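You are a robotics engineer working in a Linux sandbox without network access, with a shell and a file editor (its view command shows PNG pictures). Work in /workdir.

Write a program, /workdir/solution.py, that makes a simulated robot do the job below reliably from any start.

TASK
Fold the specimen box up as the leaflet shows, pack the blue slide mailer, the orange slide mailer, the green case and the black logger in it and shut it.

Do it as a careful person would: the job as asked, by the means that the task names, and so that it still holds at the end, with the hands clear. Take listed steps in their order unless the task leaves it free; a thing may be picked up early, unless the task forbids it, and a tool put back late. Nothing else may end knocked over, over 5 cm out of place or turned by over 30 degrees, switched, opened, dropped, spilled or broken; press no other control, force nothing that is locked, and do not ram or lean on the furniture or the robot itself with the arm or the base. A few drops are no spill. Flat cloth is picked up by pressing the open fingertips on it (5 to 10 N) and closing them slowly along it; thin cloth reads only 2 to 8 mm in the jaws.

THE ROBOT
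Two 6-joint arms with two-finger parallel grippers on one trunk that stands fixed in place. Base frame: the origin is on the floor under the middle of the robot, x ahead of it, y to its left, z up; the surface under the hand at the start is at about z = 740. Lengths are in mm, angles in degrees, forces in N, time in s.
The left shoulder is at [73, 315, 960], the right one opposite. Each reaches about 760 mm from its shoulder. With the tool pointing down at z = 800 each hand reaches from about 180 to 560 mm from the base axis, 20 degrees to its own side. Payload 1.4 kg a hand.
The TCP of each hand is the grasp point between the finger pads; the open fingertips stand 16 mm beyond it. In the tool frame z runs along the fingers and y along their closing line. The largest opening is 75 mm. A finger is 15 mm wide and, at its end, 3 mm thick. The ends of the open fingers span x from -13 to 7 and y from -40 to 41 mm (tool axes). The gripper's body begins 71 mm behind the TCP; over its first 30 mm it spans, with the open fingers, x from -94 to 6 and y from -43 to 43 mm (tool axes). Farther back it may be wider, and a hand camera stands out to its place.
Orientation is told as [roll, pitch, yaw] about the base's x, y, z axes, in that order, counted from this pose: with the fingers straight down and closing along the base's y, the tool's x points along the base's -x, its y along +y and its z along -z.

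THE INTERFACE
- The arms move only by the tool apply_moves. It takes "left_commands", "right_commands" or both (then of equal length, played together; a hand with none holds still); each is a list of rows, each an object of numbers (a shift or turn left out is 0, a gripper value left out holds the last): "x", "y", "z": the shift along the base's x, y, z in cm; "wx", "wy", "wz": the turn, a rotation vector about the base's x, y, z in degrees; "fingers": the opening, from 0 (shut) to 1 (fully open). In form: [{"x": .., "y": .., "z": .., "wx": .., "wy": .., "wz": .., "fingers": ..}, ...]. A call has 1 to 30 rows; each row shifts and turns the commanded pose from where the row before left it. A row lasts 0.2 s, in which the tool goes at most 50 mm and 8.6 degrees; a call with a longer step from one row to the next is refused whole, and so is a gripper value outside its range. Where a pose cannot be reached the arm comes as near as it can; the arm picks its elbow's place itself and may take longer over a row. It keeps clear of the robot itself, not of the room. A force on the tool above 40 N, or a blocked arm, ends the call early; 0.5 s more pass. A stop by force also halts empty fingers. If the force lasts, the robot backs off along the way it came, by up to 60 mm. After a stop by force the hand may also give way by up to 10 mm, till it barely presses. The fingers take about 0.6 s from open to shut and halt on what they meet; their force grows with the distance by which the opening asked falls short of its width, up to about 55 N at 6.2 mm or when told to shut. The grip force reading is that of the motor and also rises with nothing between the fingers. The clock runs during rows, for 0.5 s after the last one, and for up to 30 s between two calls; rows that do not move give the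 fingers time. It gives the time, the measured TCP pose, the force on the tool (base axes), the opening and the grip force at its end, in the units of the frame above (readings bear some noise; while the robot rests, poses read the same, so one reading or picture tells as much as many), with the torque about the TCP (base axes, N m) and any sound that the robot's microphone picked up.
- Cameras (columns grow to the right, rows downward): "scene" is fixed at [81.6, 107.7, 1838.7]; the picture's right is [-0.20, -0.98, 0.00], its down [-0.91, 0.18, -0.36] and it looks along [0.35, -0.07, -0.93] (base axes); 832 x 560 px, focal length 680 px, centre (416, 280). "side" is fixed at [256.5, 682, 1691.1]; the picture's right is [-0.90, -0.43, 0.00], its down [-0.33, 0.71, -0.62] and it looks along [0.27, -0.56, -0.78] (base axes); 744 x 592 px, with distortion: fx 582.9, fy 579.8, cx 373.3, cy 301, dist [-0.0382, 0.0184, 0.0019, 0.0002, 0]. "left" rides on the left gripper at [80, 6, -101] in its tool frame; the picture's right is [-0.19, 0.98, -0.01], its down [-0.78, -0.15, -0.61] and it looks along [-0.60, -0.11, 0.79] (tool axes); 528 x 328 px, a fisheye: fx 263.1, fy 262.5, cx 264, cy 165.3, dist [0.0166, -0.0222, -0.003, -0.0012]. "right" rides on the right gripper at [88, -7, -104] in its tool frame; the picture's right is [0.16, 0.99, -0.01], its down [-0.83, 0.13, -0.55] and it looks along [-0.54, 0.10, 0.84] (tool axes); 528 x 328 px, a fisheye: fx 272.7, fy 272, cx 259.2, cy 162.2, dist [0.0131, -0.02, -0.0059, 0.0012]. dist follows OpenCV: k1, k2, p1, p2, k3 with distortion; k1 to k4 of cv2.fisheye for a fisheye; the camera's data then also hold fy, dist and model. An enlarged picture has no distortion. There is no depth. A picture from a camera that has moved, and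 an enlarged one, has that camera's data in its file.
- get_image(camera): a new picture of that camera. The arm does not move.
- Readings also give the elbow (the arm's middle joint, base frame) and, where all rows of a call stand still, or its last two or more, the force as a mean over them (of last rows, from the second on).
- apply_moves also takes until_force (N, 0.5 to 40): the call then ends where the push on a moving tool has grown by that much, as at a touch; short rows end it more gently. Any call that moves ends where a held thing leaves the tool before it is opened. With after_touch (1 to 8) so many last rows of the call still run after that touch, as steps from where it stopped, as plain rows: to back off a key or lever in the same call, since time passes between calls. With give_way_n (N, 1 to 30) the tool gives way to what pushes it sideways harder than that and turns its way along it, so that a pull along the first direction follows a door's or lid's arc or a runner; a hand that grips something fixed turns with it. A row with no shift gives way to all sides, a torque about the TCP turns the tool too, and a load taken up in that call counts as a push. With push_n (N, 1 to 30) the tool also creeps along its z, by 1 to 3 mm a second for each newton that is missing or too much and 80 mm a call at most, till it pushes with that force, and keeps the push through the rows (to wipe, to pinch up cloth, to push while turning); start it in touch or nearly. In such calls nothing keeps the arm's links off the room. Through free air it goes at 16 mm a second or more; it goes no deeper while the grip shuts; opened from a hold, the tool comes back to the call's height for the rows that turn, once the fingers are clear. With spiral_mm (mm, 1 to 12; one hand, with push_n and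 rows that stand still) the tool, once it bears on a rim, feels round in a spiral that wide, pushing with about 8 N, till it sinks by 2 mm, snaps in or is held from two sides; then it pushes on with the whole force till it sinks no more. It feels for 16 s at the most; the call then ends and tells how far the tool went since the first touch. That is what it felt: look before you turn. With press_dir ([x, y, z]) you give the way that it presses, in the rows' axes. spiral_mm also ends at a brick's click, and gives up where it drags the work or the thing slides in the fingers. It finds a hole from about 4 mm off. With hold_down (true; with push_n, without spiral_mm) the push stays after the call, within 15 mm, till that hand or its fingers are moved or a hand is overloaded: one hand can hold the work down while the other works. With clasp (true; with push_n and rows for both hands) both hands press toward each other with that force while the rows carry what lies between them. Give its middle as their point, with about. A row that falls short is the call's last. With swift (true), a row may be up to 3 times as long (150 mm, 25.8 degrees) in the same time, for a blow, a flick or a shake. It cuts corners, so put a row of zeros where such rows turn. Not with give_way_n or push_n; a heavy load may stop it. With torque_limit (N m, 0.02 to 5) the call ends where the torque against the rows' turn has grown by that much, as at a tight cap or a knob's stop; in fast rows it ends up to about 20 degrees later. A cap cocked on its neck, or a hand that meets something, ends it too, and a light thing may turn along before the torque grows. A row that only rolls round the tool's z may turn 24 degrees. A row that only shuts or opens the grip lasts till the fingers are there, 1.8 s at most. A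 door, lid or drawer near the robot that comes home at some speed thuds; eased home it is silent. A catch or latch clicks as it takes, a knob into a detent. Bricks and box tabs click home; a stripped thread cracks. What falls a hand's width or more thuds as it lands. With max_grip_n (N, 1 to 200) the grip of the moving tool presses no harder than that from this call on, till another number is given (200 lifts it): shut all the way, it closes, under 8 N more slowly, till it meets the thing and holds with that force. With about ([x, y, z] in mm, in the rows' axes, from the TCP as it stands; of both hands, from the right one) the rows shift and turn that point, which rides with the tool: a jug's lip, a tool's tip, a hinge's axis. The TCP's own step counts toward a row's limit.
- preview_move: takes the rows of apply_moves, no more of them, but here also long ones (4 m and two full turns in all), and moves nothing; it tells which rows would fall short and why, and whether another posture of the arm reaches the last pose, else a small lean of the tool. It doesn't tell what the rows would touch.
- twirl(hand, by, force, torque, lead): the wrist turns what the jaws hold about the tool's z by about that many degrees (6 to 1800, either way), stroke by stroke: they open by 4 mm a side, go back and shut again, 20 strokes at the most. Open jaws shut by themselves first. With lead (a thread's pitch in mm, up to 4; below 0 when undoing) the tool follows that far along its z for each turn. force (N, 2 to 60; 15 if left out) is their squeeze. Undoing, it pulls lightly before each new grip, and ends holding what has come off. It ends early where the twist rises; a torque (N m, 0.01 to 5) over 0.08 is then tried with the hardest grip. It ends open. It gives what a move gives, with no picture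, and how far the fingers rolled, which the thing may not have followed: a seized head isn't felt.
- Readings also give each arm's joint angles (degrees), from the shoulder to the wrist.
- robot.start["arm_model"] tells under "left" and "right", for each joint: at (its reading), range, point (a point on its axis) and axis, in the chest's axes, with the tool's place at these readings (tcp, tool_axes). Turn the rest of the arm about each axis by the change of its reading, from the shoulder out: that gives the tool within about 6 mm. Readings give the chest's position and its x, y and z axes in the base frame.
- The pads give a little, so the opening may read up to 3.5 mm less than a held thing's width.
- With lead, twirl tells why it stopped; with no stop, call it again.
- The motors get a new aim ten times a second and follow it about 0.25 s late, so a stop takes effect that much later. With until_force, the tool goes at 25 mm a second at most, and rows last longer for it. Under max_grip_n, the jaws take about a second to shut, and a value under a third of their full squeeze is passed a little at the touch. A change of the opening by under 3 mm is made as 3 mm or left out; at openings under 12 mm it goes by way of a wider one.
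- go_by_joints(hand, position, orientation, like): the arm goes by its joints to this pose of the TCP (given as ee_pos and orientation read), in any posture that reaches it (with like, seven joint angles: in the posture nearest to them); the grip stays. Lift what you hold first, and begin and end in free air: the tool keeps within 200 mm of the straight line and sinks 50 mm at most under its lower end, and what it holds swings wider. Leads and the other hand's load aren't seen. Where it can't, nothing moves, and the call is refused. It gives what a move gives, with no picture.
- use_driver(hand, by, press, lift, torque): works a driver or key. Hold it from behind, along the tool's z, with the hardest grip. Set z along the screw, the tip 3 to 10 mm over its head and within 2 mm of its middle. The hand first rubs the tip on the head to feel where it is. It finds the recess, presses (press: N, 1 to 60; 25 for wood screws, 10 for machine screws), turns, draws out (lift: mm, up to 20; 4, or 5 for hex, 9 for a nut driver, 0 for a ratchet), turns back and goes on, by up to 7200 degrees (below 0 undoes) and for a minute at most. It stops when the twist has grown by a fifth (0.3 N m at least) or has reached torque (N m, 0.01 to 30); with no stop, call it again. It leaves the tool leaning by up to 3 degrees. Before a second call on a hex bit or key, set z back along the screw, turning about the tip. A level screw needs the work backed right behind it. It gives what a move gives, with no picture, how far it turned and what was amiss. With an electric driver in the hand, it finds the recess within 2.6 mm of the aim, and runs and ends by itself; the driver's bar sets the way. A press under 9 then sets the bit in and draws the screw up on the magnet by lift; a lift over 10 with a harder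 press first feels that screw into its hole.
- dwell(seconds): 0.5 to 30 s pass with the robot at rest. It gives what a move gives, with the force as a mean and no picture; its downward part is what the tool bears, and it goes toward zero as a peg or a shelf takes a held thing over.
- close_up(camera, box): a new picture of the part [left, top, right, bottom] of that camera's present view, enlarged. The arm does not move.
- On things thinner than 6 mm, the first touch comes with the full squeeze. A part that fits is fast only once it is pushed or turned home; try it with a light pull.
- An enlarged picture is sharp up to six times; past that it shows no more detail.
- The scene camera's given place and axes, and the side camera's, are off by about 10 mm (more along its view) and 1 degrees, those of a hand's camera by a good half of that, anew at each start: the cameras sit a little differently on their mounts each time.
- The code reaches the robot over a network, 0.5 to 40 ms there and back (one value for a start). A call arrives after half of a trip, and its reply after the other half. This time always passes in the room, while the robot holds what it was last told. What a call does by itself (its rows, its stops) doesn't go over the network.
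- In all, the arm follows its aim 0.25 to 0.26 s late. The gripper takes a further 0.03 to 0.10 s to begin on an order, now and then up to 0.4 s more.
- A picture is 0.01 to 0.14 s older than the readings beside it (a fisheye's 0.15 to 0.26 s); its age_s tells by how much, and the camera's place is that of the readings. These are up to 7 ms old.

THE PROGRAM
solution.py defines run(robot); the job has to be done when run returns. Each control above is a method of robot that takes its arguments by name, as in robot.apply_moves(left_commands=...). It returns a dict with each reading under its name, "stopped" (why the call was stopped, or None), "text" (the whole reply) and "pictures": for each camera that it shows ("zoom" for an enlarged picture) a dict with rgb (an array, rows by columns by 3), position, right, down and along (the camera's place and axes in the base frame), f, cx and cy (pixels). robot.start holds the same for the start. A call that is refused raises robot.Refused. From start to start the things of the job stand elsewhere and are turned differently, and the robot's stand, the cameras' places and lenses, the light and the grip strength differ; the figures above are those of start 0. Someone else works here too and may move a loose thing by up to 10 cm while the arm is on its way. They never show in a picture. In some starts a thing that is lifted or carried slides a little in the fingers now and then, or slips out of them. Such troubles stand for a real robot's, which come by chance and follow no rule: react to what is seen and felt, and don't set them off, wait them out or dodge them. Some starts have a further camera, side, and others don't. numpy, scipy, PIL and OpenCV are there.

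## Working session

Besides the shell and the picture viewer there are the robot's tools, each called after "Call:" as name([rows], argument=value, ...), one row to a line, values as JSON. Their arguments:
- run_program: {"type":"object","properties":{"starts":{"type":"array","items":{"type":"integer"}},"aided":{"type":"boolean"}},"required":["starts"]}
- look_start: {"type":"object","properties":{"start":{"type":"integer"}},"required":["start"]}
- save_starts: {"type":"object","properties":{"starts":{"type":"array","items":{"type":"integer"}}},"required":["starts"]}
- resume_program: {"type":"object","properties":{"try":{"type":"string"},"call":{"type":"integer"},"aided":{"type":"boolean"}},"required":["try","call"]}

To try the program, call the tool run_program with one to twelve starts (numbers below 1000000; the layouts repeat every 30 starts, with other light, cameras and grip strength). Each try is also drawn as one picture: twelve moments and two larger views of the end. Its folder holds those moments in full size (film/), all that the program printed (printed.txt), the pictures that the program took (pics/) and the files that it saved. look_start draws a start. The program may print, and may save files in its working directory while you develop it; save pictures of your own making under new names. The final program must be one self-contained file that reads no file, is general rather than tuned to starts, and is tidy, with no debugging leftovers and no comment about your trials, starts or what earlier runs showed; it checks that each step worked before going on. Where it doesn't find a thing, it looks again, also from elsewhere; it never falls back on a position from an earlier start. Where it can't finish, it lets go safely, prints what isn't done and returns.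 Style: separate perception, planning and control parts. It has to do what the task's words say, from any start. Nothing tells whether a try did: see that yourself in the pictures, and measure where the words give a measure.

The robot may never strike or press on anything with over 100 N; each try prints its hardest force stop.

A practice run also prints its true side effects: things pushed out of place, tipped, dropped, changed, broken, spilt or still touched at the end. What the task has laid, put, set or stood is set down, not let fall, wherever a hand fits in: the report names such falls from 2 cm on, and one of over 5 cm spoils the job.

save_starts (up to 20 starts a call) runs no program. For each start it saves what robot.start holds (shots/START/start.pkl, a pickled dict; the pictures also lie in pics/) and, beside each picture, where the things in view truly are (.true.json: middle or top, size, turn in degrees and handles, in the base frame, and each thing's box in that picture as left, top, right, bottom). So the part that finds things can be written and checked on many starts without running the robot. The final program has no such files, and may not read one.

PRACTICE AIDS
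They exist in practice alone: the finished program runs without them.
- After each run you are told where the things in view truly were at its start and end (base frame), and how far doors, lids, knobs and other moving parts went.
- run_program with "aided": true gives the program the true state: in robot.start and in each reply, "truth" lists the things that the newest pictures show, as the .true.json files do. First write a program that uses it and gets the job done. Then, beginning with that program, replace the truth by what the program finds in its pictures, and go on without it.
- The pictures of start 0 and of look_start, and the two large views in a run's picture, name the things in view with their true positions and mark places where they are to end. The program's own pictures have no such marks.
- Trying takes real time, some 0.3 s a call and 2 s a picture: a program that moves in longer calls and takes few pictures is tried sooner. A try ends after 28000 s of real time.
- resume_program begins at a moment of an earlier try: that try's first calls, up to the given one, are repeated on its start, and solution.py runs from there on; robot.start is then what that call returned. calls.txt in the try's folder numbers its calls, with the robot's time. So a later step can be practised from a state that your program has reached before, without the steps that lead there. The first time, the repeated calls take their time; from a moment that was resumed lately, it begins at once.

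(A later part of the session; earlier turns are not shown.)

Call:
resume_program(try="057_start975", call=330, aided=true)

```text
start 975: the program ran to its end; ended at 773 s after 37 calls; force stops 0; side effects: referral is still touched; referral back is still touched; picture: runs/062_start975/film.png
truly, at the start (base frame, mm): specimen box middle [526.0, 132.0, 745.0], turned 150.0 degrees; blue slide mailer middle [642.0, 377.0, 752.0], turned 156.0 degrees; specimen box inside top [525.0, 131.0, 746.0], turned 150.0 degrees; orange slide mailer middle [480.0, 414.0, 752.0], turned 92.0 degrees; green case middle [639.0, -274.0, 752.0], turned 55.0 degrees; black logger middle [349.0, 258.0, 752.0], turned 149.0 degrees; specimen box right lid wing middle [328.0, 1.0, 745.0], turned to 0.0 degrees (shut 90.0, open 0.0); specimen box lid flap middle [374.0, -134.0, 745.0], turned to 0.0 degrees (shut 90.0, open 0.0); specimen box lid middle [422.0, -49.0, 745.0], turned to 0.0 degrees (shut 90.0, open 0.0); specimen box right back ear middle [371.0, 98.0, 745.0], turned to 0.0 degrees (shut 90.0, open 0.0); specimen box back wall middle [472.0, 39.0, 745.0], turned to -0.0 degrees (shut 90.0, open 0.0); specimen box right side middle [424.0, 191.0, 745.0], turned to 0.0 degrees (shut 90.0, open 0.0); specimen box right front ear middle [477.0, 284.0, 745.0], turned to -0.0 degrees (shut 90.0, open 0.0); specimen box left lid wing middle [513.0, -105.0, 745.0], turned to 0.0 degrees (shut 90.0, open 0.0); specimen box left back ear middle [574.0, -18.0, 745.0], turned to 0.0 degrees (shut 90.0, open 0.0); specimen box front wall middle [579.0, 226.0, 745.0], turned to -0.0 degrees (shut 90.0, open 0.0)
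truly, at the end (base frame, mm): specimen box middle [392.0, 0.0, 745.0], turned 179.0 degrees; blue slide mailer middle [642.0, 377.0, 752.0], turned 156.0 degrees; specimen box inside top [392.0, -2.0, 746.0], turned 179.0 degrees; orange slide mailer middle [480.0, 414.0, 752.0], turned 92.0 degrees; green case middle [639.0, -274.0, 752.0], turned 55.0 degrees; black logger middle [381.0, 364.0, 752.0], turned -169.0 degrees; specimen box wall top middle [393.0, 78.0, 796.0], turned to 92.2 degrees (shut 90.0, open 0.0); specimen box front wall middle [393.0, 81.0, 771.0], turned to 89.4 degrees (shut 90.0, open 0.0); specimen box inner wall middle [393.0, 74.0, 771.0], turned to 87.0 degrees (shut 90.0, open 0.0); specimen box back wall middle [391.0, -108.0, 745.0], turned to 0.2 degrees (shut 90.0, open 0.0); specimen box right front ear middle [331.0, 79.0, 771.0], turned to 89.6 degrees (shut 90.0, open 0.0); specimen box right back ear middle [328.0, -78.0, 771.0], turned to 90.1 degrees (shut 90.0, open 0.0); specimen box left back ear middle [454.0, -80.0, 771.0], turned to 88.9 degrees (shut 90.0, open 0.0); specimen box right side middle [301.0, 1.0, 771.0], turned to 89.7 degrees (shut 90.0, open 0.0); specimen box lid middle [389.0, -210.0, 745.0], turned to -0.3 degrees (shut 90.0, open 0.0); specimen box left side middle [484.0, -2.0, 771.0], turned to 89.7 degrees (shut 90.0, open 0.0)
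truly, parts that move: specimen box right lid wing turns from 90 (shut) to 0 (open) degrees: 0 at the start, 0 to 0 on the way, 0 at the end; specimen box lid flap turns from 90 (shut) to 0 (open) degrees: 0 at the start, 0 to 0 on the way, 0 at the end; specimen box lid turns from 90 (shut) to 0 (open) degrees: 0 at the start, -0.6 to 0 on the way, -0.3 at the end; specimen box right back ear turns from 90 (shut) to 0 (open) degrees: 0 at the start, 0 to 90.1 on the way, 90.1 at the end; specimen box back wall turns from 90 (shut) to 0 (open) degrees: -0 at the start, -0 to 4.3 on the way, 0.2 at the end; specimen box right side turns from 90 (shut) to 0 (open) degrees: 0 at the start, 0 to 89.7 on the way, 89.7 at the end; specimen box right front ear turns from 90 (shut) to 0 (open) degrees: -0 at the start, -0 to 90 on the way, 89.6 at the end; specimen box left lid wing turns from 90 (shut) to 0 (open) degrees: 0 at the start, 0 to 0 on the way, 0 at the end
start [392.1, 70.5, 808.6] 21.8 [-0.8, 3.9, 7.3] -0.94 12.8 53.3 ridge 91.2 4
light [392.0, 73.4, 798.9] 23.2 [1.0, 2.2, 3.4] -0.38 13.9 21.1 ridge 91.2 0
back [392.8, 79.5, 799.3] -0.1 [1.3, -0.7, 1.0] 0.08 9.2 17.7 ridge 89.8 0
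open [392.5, 79.2, 799.2] 0.0 [0.3, -0.8, 0.4] -0.01 16.2 0.1 ridge 88.9 0
leaned [392.6, 72.9, 799.9] 22.3 [-1.1, 4.9, 7.1] -0.99 13.3 52.6 ridge 93.9 0
light [392.5, 73.2, 798.6] 23.3 [0.3, 2.6, 7.7] -0.39 13.9 23.4 ridge 93.8 0
back [392.4, 79.6, 798.6] 0.2 [0.7, -0.9, -0.7] 0.02 9.2 18.4 ridge 92.4 0
open [391.3, 80.6, 797.9] 0.2 [-0.4, -0.8, -1.2] 0.03 16.2 0.1 ridge 91.1 0
leaned [391.3, 72.3, 803.5] 21.9 [-0.5, 4.9, 7.6] -1.02 13.3 53.3 ridge 94.0 2
light [391.3, 73.5, 797.5] 24.1 [1.6, 0.2, 8.2] -0.26 14.8 14.9 ridge 93.8 0
back [391.8, 80.3, 796.9] 0.3 [0.2, -0.6, -0.3] -0.07 9.4 11.5 ridge 93.3 0
open [390.9, 80.6, 796.8] 0.2 [-0.1, -0.3, -0.4] 0.0 15.4 0.0 ridge 92.1 0
leaned [391.4, 71.6, 804.3] 21.9 [-1.1, 6.3, 9.8] -1.26 13.8 52.9 ridge 94.0 4
light [391.3, 74.7, 793.1] 23.4 [0.4, 1.3, 6.7] -0.5 16.2 21.6 ridge 93.9 0
back [392.2, 80.2, 792.7] 0.3 [1.8, -0.6, -0.3] 0.02 9.2 19.3 ridge 93.5 0
open [391.1, 80.3, 792.9] 0.4 [0.2, 0.2, 0.0] 0.02 16.2 0.0 ridge 92.2 0
```

```bash
cd /workdir; cat src/i_job.py src/h_packing.py
```

```text
# ======================================================================================
# The job: its steps in their order
# ======================================================================================

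Step = namedtuple('Step', 'what act is_done creases tries', defaults=((), 4))


class Job:
    def __init__(self, robot):
        self.arms, self.room = Arms(robot), Room()
        self.eyes = Eyes(self.arms, self.room)
        self.hands = Hands(self.eyes)
        self.packer, self.folder = Packer(self.hands), None

    def get_ready(self):
        """Finds the things, and learns from the flat blank how far the arms and the cameras are misread."""
        hands, eyes = self.hands, self.eyes
        self.arms.resync()
        hands.park(*sorted(HANDS, key=lambda hand: -SIDE[hand] * self.arms.aim(hand).p[1]), wide=True)
        for _ in range(4):
            if eyes.find_blank():
                eyes.survey()
                if self.calibrate():
                    break
        else:
            raise Trouble('the cameras do not find the flat box')
        eyes.survey()
        self.folder = Folder(hands)
        for name in ITEM_SIZES:
            if name not in self.room.blocks:
                self.packer.find(name)

    def calibrate(self):
        """Tells whether it has worked: each hand saw the blank from several sides, and the blank lay still."""
        hands, eyes, sightings = self.hands, self.eyes, []
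        for hand in HANDS:
            before = len(sightings)
            for aim in list(outlooks(self.arms.arm[hand].model, self.room)):
                with suppress(Trouble):
                    hands.travel(hand, aim, FULL_OPENING)
                    self.arms.wait(0.5)
                    sighting = eyes.sight_blank(hand, *((10.5, 25) if len(sightings) < before + 3 else (3, 10)))
                    if sighting:
                        sightings = eyes.calibrate(sightings + [sighting])
            hands.park(hand, wide=True)
            if len(sightings) < before + 3:
                return False
        box = self.room.box
        eyes.see()
        shift, turn = box.way_to(self.room.box)
        return np.linalg.norm(shift) < 3 and abs(turn) < 1

    def place_blank(self):
        self.eyes.find_items(ITEM_SIZES, self.eyes.look('scene'))
        if self.packer.in_the_way(swept := swept_space(self.room, self.folder.start)):
            self.packer.clear_the_way(swept)
            self.hands.park(*HANDS)
        else:
            self.folder.drag()

    def blank_is_placed(self):
        return self.folder.is_placed() and not self.packer.in_the_way(swept_space(self.room, self.folder.start))

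    def pack(self, name):
        """If the lid is in the way to an item, the tray is slid forward."""
        try:
            self.packer.pack(name)
        except OutOfReach:
            self.folder.set_tray(110 if self.folder.tray_is_set() else 0)

    def steps(self):
        def folding(what, act, *names, also=(), tries=4):
            return Step(what, act, partial(folder.is_folded, *names), (*names, *also), tries)

        folder = self.folder
        ears = {end: (f'near {end} ear', f'far {end} ear') for end in ('front', 'back')}
        yield Step('bring the blank into reach', self.place_blank, self.blank_is_placed, tries=14)
        yield folding('fold up the side walls', folder.fold_sides, 'near side', 'far side', also=ears['front'] + ears['back'], tries=9)
        for end, names in ears.items():
            yield folding(f'fold in the {end} ears', partial(folder.fold_ears, *names), *names)
        yield Step('roll and lock the front wall', folder.fold_front, folder.front_is_locked, branch('front'))
        yield folding('raise the back wall and the lid', folder.raise_back, 'back')
        for name in ('near wing', 'far wing'):
            yield folding(f'fold in the {name}', partial(folder.crease_wing, name), name)
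        yield Step('set the tray ready for packing', folder.set_tray, folder.tray_is_set)
        for name in BERTHS:
            yield Step(f'pack the {name}', partial(self.pack, name), partial(self.packer.is_packed, name), tries=10)
        yield folding('fold in the flap', folder.crease_flap, 'lid', 'flap', also=['back'])
        yield Step('shut the lid', folder.shut, folder.is_shut)

    def achieve(self, step):
        """Works at a step till the pictures show that it is done."""
        for _ in range(step.tries):
            if step.is_done():
                return
            before = self.room.box
            try:
                step.act()
                self.eyes.see(*step.creases)
            except Trouble as trouble:
                print(f'Trying to {step.what}: {trouble}.')
                self.eyes.note('trouble')
                self.hands.let_go()
                self.eyes.see(*step.creases, or_else=[before.folded({name: LOCKED[name] for name in self.eyes.locked})])
        if not step.is_done():
            raise Trouble('several tries did not work')


def run(robot):
    job, left = Job(robot), []
    try:
        job.get_ready()
        left = list(job.steps())
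        while left:
            job.achieve(left[0])
            del left[0]
        print('The box is folded, packed and shut.')
    except Trouble as trouble:
        print(f'Stopped: {trouble}. Not done: ' + ('; '.join(step.what for step in left) or 'the whole job') + '.')
    job.hands.let_go()
# ======================================================================================
# The job: the items
# ======================================================================================

ITEM_GRIP_FORCE = 18
OVER_THE_WALLS = 75 * W


class OutOfReach(Trouble):
    """No hand can get at an item."""


class Packer:
    """Moves the items out of the blank's way, and later into the box."""

    def __init__(self, hands):
        self.hands, self.arms, self.room, self.eyes = hands, hands.arms, hands.room, hands.eyes
        self.packed, self.tries = set(), Counter()

    def find(self, name):
        """Looks for an item from above, then with the arms out of the way, then with the hands' cameras."""
        def seen_by(camera):
            return self.eyes.find_items([name], self.eyes.look(camera))

        if seen_by('scene'):
            return
        self.hands.park(*HANDS, wide=True)
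        if seen_by('scene') or name in self.room.blocks and self.eyes.check_item(name, ['scene']):
            return
        for hand in HANDS:
            for y in (520, 330, 140, -20):
                with suppress(Trouble):
                    self.hands.travel(hand, touching(hand, vec(360, y * SIDE[hand], self.room.table + 170)))
                    if seen_by(hand):
                        return
            self.hands.park(hand, wide=True)
        raise Trouble(f'the {name} is not seen')

    def bring(self, name, places):
        """Moves an item to one of some places, or else to where it can be gripped better. Tells whether it has arrived."""
        def planned():
            models = self.arms.models()
            direct = plan_transfer(room, models, name, places(name))
            plan = (direct or plan_transfer(room, models, name, parking_places(room, name, [room.box], self.eyes.bare))
                    or plan_pull(room, models, name))
            if plan is None:
                raise OutOfReach(f'no hand can take the {name}')
            return plan, plan is direct

        room = self.room
        self.find(name)
        for _ in range(4):
            (plan, arrives), expected = planned(), room.blocks[name]
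            self.hands.park(HANDS[plan.hand == 'left'], wide=True)
            self.hands.travel(plan.hand, plan.pick.shifted(55 * W), FULL_OPENING)
            if not self.eyes.check_item(name, (plan.hand, 'scene')):
                self.find(name)
            plan = adapted(plan, expected, room.blocks[name])
            if plan:
                (self.transfer if isinstance(plan, Transfer) else self.pull)(name, plan)
                return arrives
        raise Trouble(f'the {name} does not stay in its place')

    def pull(self, name, plan):
        """Drags an item nearer with the fingertips on its top."""
        hand, start, end = plan.hand, plan.pick.point(TIP + 6 * U), plan.place.middle + plan.place.half[2] * W
        path = [touching(hand, start + k * (end - start), 2.5 * unit(end - start) - 5 * W) for k in steps(0, 1, 0.1)]
        self.arms.move({hand: [plan.pick.shifted(40 * W)]}, {hand: 0}, rest=3)
        self.arms.move({hand: [plan.pick.shifted(5 * W), plan.pick.pushing(-5 * W), *path]}, speed=60, rest=2)
        self.hands.lift_off(hand, height=60)
        self.room.blocks[name] = plan.place
        self.eyes.note('pulled', plan.place.middle, 120)

    def transfer(self, name, plan):
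        arms, hand, item = self.arms, plan.hand, self.room.blocks.pop(name)
        arms.move({hand: [plan.pick.shifted(35 * W)]}, {hand: plan.opening}, rest=2)
        arms.move({hand: [plan.pick]}, speed=45)
        arms.grip(hand, 0, rest=7, max_grip_n=ITEM_GRIP_FORCE)
        self.eyes.note('gripped', item.middle, 120)
        try:
            if abs(arms.width(hand) - plan.width) > 11:
                raise Trouble(f'the {hand} hand missed the {name}')
            arms.arm[hand].load = (item.skin() - plan.pick.p) @ plan.pick.R
            arms.move({hand: [plan.pick.shifted(36 * W)]}, speed=60)
            self.hands.travel(hand, plan.put.shifted(OVER_THE_WALLS if self.room.box.distances(plan.place.middle) < 25 else 36 * W))
            if arms.width(hand) < 10:
                raise Trouble(f'the {name} slipped out of the fingers')
            item = plan.place._replace(middle=plan.place.middle + self.set_down(hand, plan.put))
        except Trouble:
            if len(arms.arm[hand].load) and arms.width(hand) > 10:
                self.hands.travel(hand, plan.pick.shifted(36 * W))
                self.set_down(hand, plan.pick)
            raise
        finally:
            self.room.blocks[name] = item

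    def set_down(self, hand, aim):
        """Returns how far beside its aim the item came down."""
        arms = self.arms
        arms.move({hand: [aim.shifted(25 * W)]}, speed=70)
        arms.move({hand: [aim.pushing(-1.0 * W)]}, speed=35, rest=2)
        miss = (arms.where(hand).p - aim.p) * vec(1, 1, 0)
        self.eyes.note('set down', aim.p, 120)
        arms.arm[hand].load = np.zeros((0, 3))
        arms.grip(hand, min(arms.width(hand) + 9, FULL_OPENING), rest=3, max_grip_n=200)
        arms.move({hand: [aim.shifted(20 * W), aim.shifted(OVER_THE_WALLS)]}, speed=70)
        return miss

    def in_the_way(self, swept):
        items = {name: block for name, block in self.room.blocks.items() if name in ITEM_SIZES}
        return [name for name, item in items.items() if min(thing.distances(item.skin()).min() for thing in swept) < 14]

    def clear_the_way(self, swept):
        for name in sorted(self.in_the_way(swept), key=lambda name: self.room.blocks[name].middle[0]):
            self.bring(name, lambda name: parking_places(self.room, name, swept, self.eyes.bare))

    def is_inside(self, name):
        return name in self.room.blocks and clear_of_walls(self.room.box, self.room.blocks[name]).min() > -4

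    def is_packed(self, name):
        return name in self.packed

    def pack(self, name):
        """Brings an item to one of its best berths, less choosy with each try, and looks whether it lies there."""
        self.tries[name] += 1
        if self.bring(name, lambda name: berths(self.room, name)[:6 * self.tries[name]]):
            hand = min(HANDS, key=lambda hand: np.linalg.norm(self.arms.aim(hand).p - self.room.box.t))
            placed = self.room.blocks[name]
            self.arms.grip(hand, FULL_OPENING)
            if not self.eyes.check_item(name, (hand, 'scene')):
                self.find(name)
            if np.linalg.norm(placed.middle - self.room.blocks[name].middle) < 15:     # a wall may hide part of it
                self.room.blocks[name] = placed
            if self.is_inside(name):
                self.packed.add(name)
```

View /workdir/runs/057_start983/film.png

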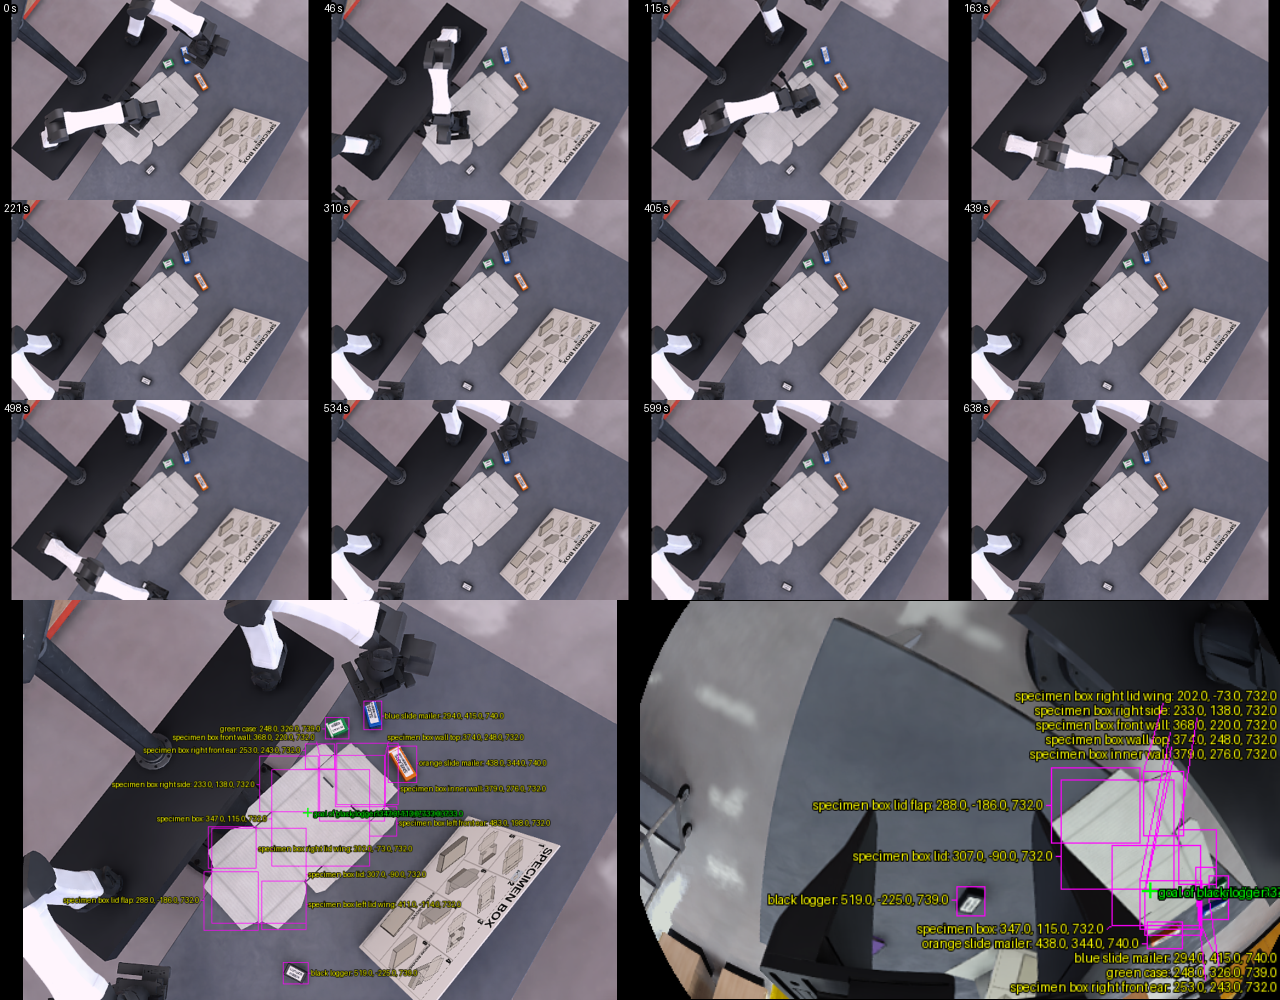

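```bash
cd /workdir; sed -n '/^def swept_space/,$p' src/d2_plans.py; sed -n '/def survey/,$p' src/f1_eyes.py
```

```text
def swept_space(room, home):
    """All that the blank and the hands take up of the table on the way to the working pose and at work."""
    box, swept = room.box, [Block(home.point(vec(0, 50, 0)), vec(165, 280, 20), home.R)]
    for _ in range(8):
        swept += on_the_way(box, *drag_strokes(room, box, home)[0])[1:]
        box, (shift, turn) = swept[-1], swept[-1].way_to(home)
        if np.linalg.norm(shift) < 10 and abs(turn) < 3:
            break
    return swept + on_the_way(home, 0 * U, 24 * home.R[1, 1])


def parking_places(room, name, swept, bare):
    """Poses for an item on the bare table, out of the way and in easy reach; the nearest first."""
    item = room.blocks[name]
    points = bare + item.half[2] * W
    outward = (points - np.where(points[:, 1:2] > 0, shoulder('left'), shoulder('right'))) * vec(1, 1, 0)
    reach = np.linalg.norm(outward, axis=1)
    clear = np.min([thing.distances(points) - 78 for thing in swept] + [room.inside_edge(points) - 60, 600 - reach]
                   + [block.distances(points) - 65 for other, block in room.blocks.items() if other != name], axis=0)
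    cost = np.linalg.norm(points - item.middle, axis=1) + 3 * np.maximum(np.abs(reach - 400) - 70, 0)
    return [Block(points[k], item.half, rot((heading(outward[k]) + turn) * W))
            for k in np.argsort(np.where(clear > 0, cost, np.inf))[:min(90, (clear > 0).sum()):3] for turn in (0, 90)]


def clear_of_walls(box, item):
    """How far an item in the box is from where the wings and the flap come down, and from the back."""
    u, v, _ = box.local(item.skin()).T
    return vec(81 - np.abs(u).max(), v.min() + 60, 73 - v.max())


def own_berth(box, name, half):
    u, v, turn = BERTHS[name]
    return Block(box.point(vec(u, v, CARD + half[2])), half, rot((heading(box.way(U)) + turn) * W))


def berths(room, name):
    """Poses for an item in the box, clear of the walls, of what is in it and of what is still to come; its own berth first."""
    def cost(place):
        gaps = vec(*clear_of_walls(box, place), *(place.gap(block) for other, block in room.blocks.items() if other != name))
        return (np.linalg.norm(place.middle - own.middle) + 40 * abs(place.R[:, 0] @ own.R[:, 1]) + 15 * np.maximum(4 - gaps, 0).sum()
                + 8 * sum(max(-place.gap(block), 0) for block in to_come))

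    box, names = room.box, list(BERTHS)
    own = own_berth(box, name, room.blocks[name].half)
    to_come = [own_berth(box, other, ITEM_SIZES[other] / 2) for other in names[names.index(name) + 1:]]
    middles = own.middle + box.way(grid((120, 6), (90, 6), (0, 1)))
    middles = middles[(np.abs(box.local(middles))[:, :2] < (60, 50)).all(1)]
    return sorted((Block(middle, own.half, rot(turn * W) @ own.R) for middle in middles for turn in (0, 90)), key=cost)[:40]


def item_grips(item):
    """Aims that have an item between the pads, with its width there; the most upright first."""
    for lean in (0, 12, -12, 22, -22, 30, 37, -30):
        for length, width in ((0, 1), (1, 0)):
            for way in (item.R[:, length], -item.R[:, length]):
                if 2 * item.half[width] < FULL_OPENING - 13:
                    aim = Aim.of(item.middle + 3 * W, tool_axes(leaning(-W, way, lean), way), vec(-3, 0, 9))
                    lowest = min(aim.point(TIP + x * U)[2] for x in (-6, 6))
                    yield aim.shifted((item.middle[2] - item.half[2] + 3.5 - lowest) * W), 2 * item.half[width]


def plan_transfer(room, models, name, places):
    """A hand and a grip that take an item to the first of these places that they can; None if there are none."""
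    def can(hand, aim, opening, gap):
        return (fits(models[hand], aim, opening, room, things, gap) and fits(models[hand], aim.shifted(4 * W), opening, room, [room.box], 2)
                and fits(models[hand], aim.shifted(75 * W), opening, room, things + [room.box]))

    item, things = room.blocks[name], [block for other, block in room.blocks.items() if other != name]
    hands = sorted(HANDS, key=lambda hand: np.linalg.norm(item.middle - shoulder(hand)))
    picks = []
    for aim, width in item_grips(item):
        for hand in hands:
            openings = (min(width + spare, FULL_OPENING) for spare in (28, 18, 10))
            picks += [(hand, aim, width, opening) for opening in openings if can(hand, aim, opening, 3)][:1]
    for place in places:
        for hand, aim, width, opening in picks:
            for R in (place.R @ item.R.T, place.R @ rot(180 * W) @ item.R.T):
                put = aim._replace(p=place.middle + R @ (aim.p - item.middle), R=R @ aim.R)
                if can(hand, put, width + 8, 0):
                    return Transfer(hand, aim, put, width, opening, place)
    return None


def plan_pull(room, models, name):
    """A hand, and its fingertips' way, to drag an item to where it can be gripped; None if there is none."""
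    item, things = room.blocks[name], [room.box] + [block for other, block in room.blocks.items() if other != name]
    hand = min(HANDS, key=lambda hand: np.linalg.norm(item.middle - shoulder(hand)))
    inward = (vec(max(440, room.edge[0][0] + 110), 340 * SIDE[hand], 0) - item.middle) * vec(1, 1, 0)
    most = np.clip(np.linalg.norm(inward) - 60, 60, 200)
    pulls = sorted(((share * most, turn) for share in (1, 0.7, 0.45, 0.25) for (turn,) in grid((75, 15))), key=lambda p: -p[0] * cos(p[1]))
    for length, turn in pulls:
        states = [item._replace(middle=item.middle + k * rot(turn * W) @ unit(inward)) for k in np.r_[0, steps(0, length, 15)]]
        points = [state.middle + item.half[2] * W for state in states]
        gaps = np.array([[thing.distances(state.skin()).min() for thing in things] + [room.inside_edge(state.skin()).min()] for state in states])
        if (gaps > np.minimum(gaps[0] - 2, 16)).all() and all(fits(models[hand], touching(hand, p), 0, room, things) for p in points):
            return Pull(hand, touching(hand, points[0]), states[-1])
    return None


def adapted(plan, old, new):
    """The plan for an item that is found a little off its expected pose; None if it is far off."""
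    shift, turn = old.way_to(new)
    if np.linalg.norm(shift) > 10 or abs(turn) > 10:
        return None
    R = rot(turn * W) if isinstance(plan, Transfer) else np.eye(3)
    return plan._replace(pick=plan.pick._replace(p=new.middle + R @ (plan.pick.p - old.middle), R=R @ plan.pick.R))
    def survey(self):
        """Finds the table's edge, the leaflet, the items and the free places."""
        room, view = self.room, self.look('scene')
        top = TopView(view, self.table_colour(view, room.box.t + 100 * U), vec(520, 80, room.table), (420, 740), 2.0)
        room.edge = find_table_edge(top, room.box)
        self.bare = top.points[::8, ::8][cv2.blur(top.bare, (55, 55))[::8, ::8] > 0.93]
        leaflet = find_leaflet(top, room.box)
        if leaflet:
            room.blocks['leaflet'] = leaflet
        self.find_items(ITEM_SIZES, view)

    def find_items(self, names, view, near=None):
        """Looks for items on all the table, or near a point of their floor, and in the tray. Returns the names of those found."""
        def on_table(points):
            leaflet = room.blocks.get('leaflet')
            return (room.inside_edge(points) > -5) & (leaflet is None or leaflet.distances(points) > 5)

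        room, found = self.room, []
        around, half = (vec(500, 60, room.table), (340, 680)) if near is None else (near, (30, 30))
        table = self.table_colour(view, room.box.t + 100 * U if near is None else near)
        for name in names:
            item = None if table is None else find_item(view, table, name, around, half, on_table if near is None else None)
            item = item or self.find_in_tray(name, view)
            if item:
                room.blocks[name] = item
                found.append(name)
        return found

    def find_in_tray(self, name, view):
        """An item's pose in the finished tray, or None. The match is rough, so an expected pose that agrees with it is kept."""
        rough, match = spot_in_tray(view, name, self.room.box) if self.locked else (None, 0)
        if match < 0.28:
            return None
        expected = self.room.blocks.get(name, rough)
        shift, turn = expected.way_to(rough)
        return expected if np.linalg.norm(shift) < 6 and abs(turn) < 14 else rough

    def check_item(self, name, cameras):
        """Whether one of these cameras sees an item about where it is thought to be."""
        item = self.room.blocks[name]
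        return any(self.find_items([name], self.look(camera, item.skin(), 55), item.middle - item.half[2] * W) for camera in cameras)

    def see(self, *worked, or_else=()):
        """Finds the box's pose and folds anew, near the expected state or one of some others.

        The creases that were just worked may be far from where they are expected.
        """
        room = self.room
        doubts = {name: 15 if name in worked else 3 for name in PANEL_NAMES[1:]
                  if name not in self.locked and (name in worked or room.box.angles[name])}
        guesses = [box.laid_on(room.table) for box in (room.box, *or_else)]
        for _ in range(2):
            corners = np.vstack([box.all_corners() for box in guesses])
            cameras = ['scene'] + [hand for hand in HANDS if self.whole_view(hand).sees(corners).mean() > 0.25]
            views = [self.look(camera, corners) for camera in cameras]
            fit = max((track(box, views, doubts) for box in guesses), key=merit)
            self.note('see', views, doubts, fit)
            if agreement(fit)[1] > 0.42:
                room.box = fit.box.laid_on(room.table).folded({name: 0 for name in PANELS if abs(fit.box.angles[name]) < 6})
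                return
            view = self.look('scene', corners, 130)
            guesses = [search_pose(box, [view], 130, 45, 7)[0] for box in guesses]
        raise Trouble('the box is not seen as expected')

    def check_box(self):
        """Makes sure that the box is still where it was last seen."""
        box = self.room.box
        fit = track(box, [self.look('scene', box.all_corners())], {})
        (count, share), (shift, turn) = agreement(fit), box.way_to(fit.box)
        self.note('check', count, share, fit)
        if count > 80 and (share < 0.35 or np.linalg.norm(shift) > 10 or abs(turn) > 5):
            raise Trouble('the box has moved')
```

```bash
cd /workdir; grep -h -o "heard[^']*" runs/*/out.txt | sort | uniq -c; for f in runs/053*/out.txt; do grep -n "heard\|^== [45] " $f | cut -c1-40 | tr '\n' ' '; echo; done; grep -n 'locked\|LOCKED\|clicks' src/*.py dev/dry.py | cut -c1-190; sed -n '/^def find_item/,/^def spot_in_tray/p' src/b2_table.py; sed -n '/^class TopView/,/^def find_table_edge/p' src/b2_table.py
```

```text
     28 heard: click, click
34:== 4 roll and lock the front wall: ca 45:   [317] ['heard: click, click'] 48:== 5 raise the back wall and the lid: 
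39:== 4 roll and lock the front wall: ca 49:   [352] ['heard: click, click'] 53:== 5 raise the back wall and the lid: 
37:== 4 roll and lock the front wall: ca 51:   [345] ['heard: click, click'] 53:== 5 raise the back wall and the lid: 
37:== 4 roll and lock the front wall: ca 48:   [345] ['heard: click, click'] 51:== 5 raise the back wall and the lid: 
34:== 4 roll and lock the front wall: ca 44:   [316] ['heard: click, click'] 47:== 5 raise the back wall and the lid: 
38:== 4 roll and lock the front wall: ca 49:   [342] ['heard: click, click'] 52:== 5 raise the back wall and the lid: 
37:== 4 roll and lock the front wall: ca 47:   [331] ['heard: click, click'] 51:== 5 raise the back wall and the lid: 
41:== 4 roll and lock the front wall: ca 51:   [352] ['heard: click, click'] 54:== 5 raise the back wall and the lid: 
src/e_control.py:52:        self.clicks = 0                         # how many have been heard so far
src/e_control.py:61:        self.clicks += sum(line.count('click') for line in reply['text'].splitlines() if line.startswith('heard'))
src/f1_eyes.py:9:        self.locked = set()                     # panels that can no longer turn
src/f1_eyes.py:111:        rough, match = spot_in_tray(view, name, self.room.box) if self.locked else (None, 0)
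src/f1_eyes.py:130:                  if name not in self.locked and (name in worked or room.box.angles[name])}
src/g_folding.py:9:LOCKED = {'near side': 89, 'far side': 89, 'near front ear': 90, 'far front ear': 90, 'front': 90, 'ridge': 88, 'inner': 91}
src/g_folding.py:215:        clicks = self.arms.clicks
src/g_folding.py:217:        self.lock_front(clicks)
src/g_folding.py:219:    def front_is_locked(self):
src/g_folding.py:220:        return 'front' in self.eyes.locked
src/g_folding.py:288:    def lock_front(self, clicks):
src/g_folding.py:319:            if arms.clicks > clicks:
src/g_folding.py:320:                self.eyes.locked.update(LOCKED)
src/g_folding.py:323:        self.room.box = box.folded(LOCKED if self.front_is_locked() else SPRUNG)
src/i_job.py:81:        yield Step('roll and lock the front wall', folder.fold_front, folder.front_is_locked, branch('front'))
src/i_job.py:104:                self.eyes.see(*step.creases, or_else=[before.folded({name: LOCKED[name] for name in self.eyes.locked})])
dev/dry.py:39:    flush(); T.before=T.job.room.box; f=frame_of('carry'); T.boxes=f and f.f_locals['boxes']; T.hands=list(paths); s.clicks+=not(os.environ.get('NOCLICK') and T.job.room.box.an
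def find_item(view, table, name, around, half, allowed=None):
    """Looks for an item that lies within a rectangle round a point of its floor; None if it is not found."""
    top = TopView(view, table, around + ITEM_SIZES[name][2] * W, np.add(half, 66), 2.5)
    shade = cv2.medianBlur((255 * ramp(top.tone.mean(-1), 0, -0.3)).astype(np.uint8), 41) * (0.3 / 255)
    top.set_tone(top.tone + shade[..., None])
    where = top.seen if allowed is None else allowed(top.points)
    for _ in range(3):
        rough, match = spot_item(top, name, where)
        item = outline_item(view, table, name, rough.middle + rough.half[2] * W) if match > 0.3 else None
        if item or match <= 0.3:
            return item
        where = where & (rough.distances(top.points) > 15)
    return None


def spot_in_tray(view, name, box):
class TopView:
    """A picture laid on a level plane. Its colours are told as log ratios to the table's."""

    def __init__(self, view, table, middle, half, cell):
        rows, columns = (np.arange(-h, h + 0.1, cell) for h in half)
        self.points = middle + np.stack(np.broadcast_arrays(rows[:, None], columns, 0.0), -1)
        self.cell, self.seen = cell, view.sees(self.points)
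        self.set_tone(np.log(view.colours(self.points) + 15) - table)

    def set_tone(self, tone):
        self.tone, self.white = tone, ramp(tone.min(-1), 0.1, 0.4) * self.seen
        self.bare = ramp(np.abs(tone.mean(-1) + 0.03), 0.42, 0.26) * ramp(np.ptp(tone, axis=-1), 0.2, 0.1) * self.seen

    def at(self, values, points):
        cells = (points - self.points[0, 0]) / self.cell
        return map_coordinates(values.astype(np.float32), [cells[..., 0], cells[..., 1]], order=1)

    def coloured_like(self, name):
        red, green, blue = np.moveaxis(self.tone, -1, 0)
        return self.seen * {'blue': ramp(blue - red, 0.2, 0.6) * ramp(green - red, 0, 0.15) * ramp(blue - green, -0.1, 0.1),
                            'orange': ramp(red - blue, 0.4, 0.8) * ramp(red - green, 0.25, 0.45),
                            'green': ramp(green - np.maximum(red, blue), 0.06, 0.25),
                            'black': ramp(self.tone.max(-1), -0.1, -0.4)}[name.split()[0]]


def spot_item(top, name, where):
    """The likeliest rough pose of an item, whose top is a coloured rim round a white label, and how well it matches (1: fully)."""
    size, colour = ITEM_SIZES[name], top.coloured_like(name)
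    span = np.arange(-int(66 / top.cell), int(66 / top.cell) + 1) * top.cell

    def mean(values, mask):
        return cv2.filter2D(values, -1, (mask / mask.sum()).astype(np.float32), borderType=cv2.BORDER_CONSTANT)

    def best_at(yaw):
        along, across = span[:, None] * cos(yaw) + span * sin(yaw), span * cos(yaw) - span[:, None] * sin(yaw)
        beyond = np.maximum(np.abs(along) - size[0] / 2, np.abs(across) - size[1] / 2)
        label = (np.abs(along) < 0.34 * size[0]) & (np.abs(across) < 0.36 * size[1])
        match = where * (mean(colour - others, (beyond < 0) & ~label) * (0.5 + mean(inside, label))
                         - 1.5 * mean(colour, np.abs(beyond - 19) < 4))
        return Block(top.points.reshape(-1, 3)[match.argmax()] - size[2] / 2 * W, size / 2, rot(yaw * W)), match.max()

    inside = np.maximum(top.white, 0.2 * colour)
    others = sum(top.coloured_like(other) for other in ITEM_SIZES if other != name and 'black' not in other)
    return max(map(best_at, range(0, 180, 15)), key=lambda found: found[1])


def outline_item(view, table, name, near):
    """The cuboid whose outline is that of the item's colour near a point of its top; None if it is not seen whole."""
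    size, top = ITEM_SIZES[name], TopView(view, table, near, (75, 75), 0.75)
    around, brightest = np.linalg.norm(top.points - near, axis=-1) < 30, top.tone.max(-1)
    colour = brightest < 0.62 * np.percentile(brightest[around], 4) if 'black' in name else top.coloured_like(name) > 0.4
    _, whites, stats, _ = cv2.connectedComponentsWithStats((top.white > 0.3).astype(np.uint8))
    thing = colour | (whites > 0) & (stats[whites, cv2.CC_STAT_AREA] * top.cell ** 2 < size[0] * size[1])
    patches = cv2.connectedComponents(cv2.dilate(thing.astype(np.uint8), np.ones((5, 5))))[1] * thing
    patch = patches == 1 + np.bincount(patches[around], minlength=2)[1:].argmax()
    if patch.sum() < 200 or not top.seen[cv2.dilate(patch.astype(np.uint8), np.ones((5, 5))) > 0].all():
        return None
    points, ray = top.points[patch], near - view.t
    foot = size[2] * ray / ray[2] * vec(1, 1, 0)        # where the item's foot appears, from its top
    options = []
    for yaw in range(0, 90, 2):
        R = rot(yaw * W)
        low, high = np.percentile(points @ R, (0.5, 99.5), axis=0) - (np.minimum(foot @ R, 0), np.maximum(foot @ R, 0))
        length, width = (high - low)[:2]
        options.append((length * width + np.abs(foot @ R) @ (width, length, 0), yaw, length, width, R @ (low + high) / 2))
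    _, yaw, length, width, middle = min(options)
    if width > length:
        yaw, length, width = yaw + 90, width, length
    if not (-15 < length - size[0] < 12 and size[2] - 5 < width < size[1] + 10):
        return None
    return Block(middle - size[2] / 2 * W, vec(max(length, size[0]), width, size[2]) / 2, rot(yaw * W))


def find_item(view, table, name, around, half, allowed=None):
    """Looks for an item that lies within a rectangle round a point of its floor; None if it is not found."""
    top = TopView(view, table, around + ITEM_SIZES[name][2] * W, np.add(half, 66), 2.5)
    shade = cv2.medianBlur((255 * ramp(top.tone.mean(-1), 0, -0.3)).astype(np.uint8), 41) * (0.3 / 255)
    top.set_tone(top.tone + shade[..., None])
    where = top.seen if allowed is None else allowed(top.points)
    for _ in range(3):
        rough, match = spot_item(top, name, where)
        item = outline_item(view, table, name, rough.middle + rough.half[2] * W) if match > 0.3 else None
        if item or match <= 0.3:
            return item
        where = where & (rough.distances(top.points) > 15)
    return None


def spot_in_tray(view, name, box):
    """Like `spot_item` in the tray, where the light is uneven and the items may touch."""
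    top = TopView(view, 0, box.point((CARD + ITEM_SIZES[name][2]) * W), (160, 160), 2.0)
    floor = (np.abs(box.local(top.points)[..., :2]) < (76, 64)).all(-1) & top.seen
    if floor.sum() < 1000:
        return None, 0.0
    tone = top.tone - cv2.morphologyEx(top.tone.mean(-1), cv2.MORPH_CLOSE, np.ones((11, 11)))[..., None]
    top.set_tone(tone - np.median(tone[floor], axis=0) + TRAY_SHADE)
    return spot_item(top, name, floor)


def find_table_edge(top, box):
```

```bash
cd /workdir; sed -n '/def lock_front/,/def raise_back/p' src_ctx10/g_folding.py; grep -n 'FRONT_GRIP' src/*.py | cut -c1-160; sed -n 1,14p src/f1_eyes.py; sed -n 39p dev/dry.py
```

```text
    def lock_front(self, clicks):
        """Squeezes the double wall flat and leans the hand, so that its inner pad drives the tabs into the slots."""
        hands, arms, hand, box = self.hands, self.arms, self.front, self.room.box
        grip = hands.grips[hand]._replace(point=vec(0, -81.55 - 15, 3.4))
        for attempt in range(4):
            arms.grip(hand, 0, rest=5, max_grip_n=200)
            if arms.width(hand) > 9.5:
                arms.wait(15)
            self.eyes.note('squeezed', box.point(-60 * V), 110)
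            arms.grip(hand, 14, rest=3)
            arms.move({hand: [grip.on(box)]})
            arms.grip(hand, 0, rest=7, max_grip_n=22 + 5 * attempt)
            arms.move({hand: [grip._replace(along=leaning(V, W, lean)).on(box, -5 * W) for lean in (8, 15, 22)]}, turning=20, rest=3)
            self.eyes.note('leaned', box.point(-60 * V), 110)
            arms.move({hand: [grip.on(box)]})
            if arms.clicks > clicks:
                self.eyes.locked.update(LOCKED)
                break
        arms.grip(hand, 45, max_grip_n=200)
        hands.release(hand, 45, 60)
        self.room.box = box.folded(LOCKED if self.front_is_locked() else SPRUNG)
        hands.lift_off(self.lid)
        hands.park(self.lid, hand)

    def raise_back(self):
src/d1_grips.py:40:FRONT_GRIP = Grip('front', vec(0, -105, 3.4), V, -U)            # on the finished, double front wall
src/g_folding.py:330:        hands.pinch(hand, Grip('front', FRONT_GRIP.point + 20 * U, leaning(V, -U, 15), -U), opening=45, standoff=45)
src/g_folding.py:353:            self.hands.pinch(self.front, FRONT_GRIP, opening=42, standoff=40)
class Eyes:
    """Takes pictures and keeps what is known of the room up to date."""

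    def __init__(self, arms, room):
        self.arms, self.room = arms, room
        self.told = {camera: View(arms.reply['pictures'][camera]) for camera in ('scene', *HANDS)}
        self.told_at = {hand: read_pose(arms.reply, hand) for hand in HANDS}
        self.scene = self.told['scene']         # the scene camera, placed where it truly is
        self.locked = set()                     # panels that can no longer turn
        self.bare = np.zeros((0, 3))            # places where the table was seen to be empty

    def whole_view(self, camera):
        """Where a camera now is and looks, without a new picture."""
        if camera == 'scene':
    flush(); T.before=T.job.room.box; f=frame_of('carry'); T.boxes=f and f.f_locals['boxes']; T.hands=list(paths); s.clicks+=not(os.environ.get('NOCLICK') and T.job.room.box.angles['ridge'] in(0,90) and not getattr(T,'sprung',0)); T.sprung=getattr(T,'sprung',0) or T.job.room.box.angles['ridge']==40
```

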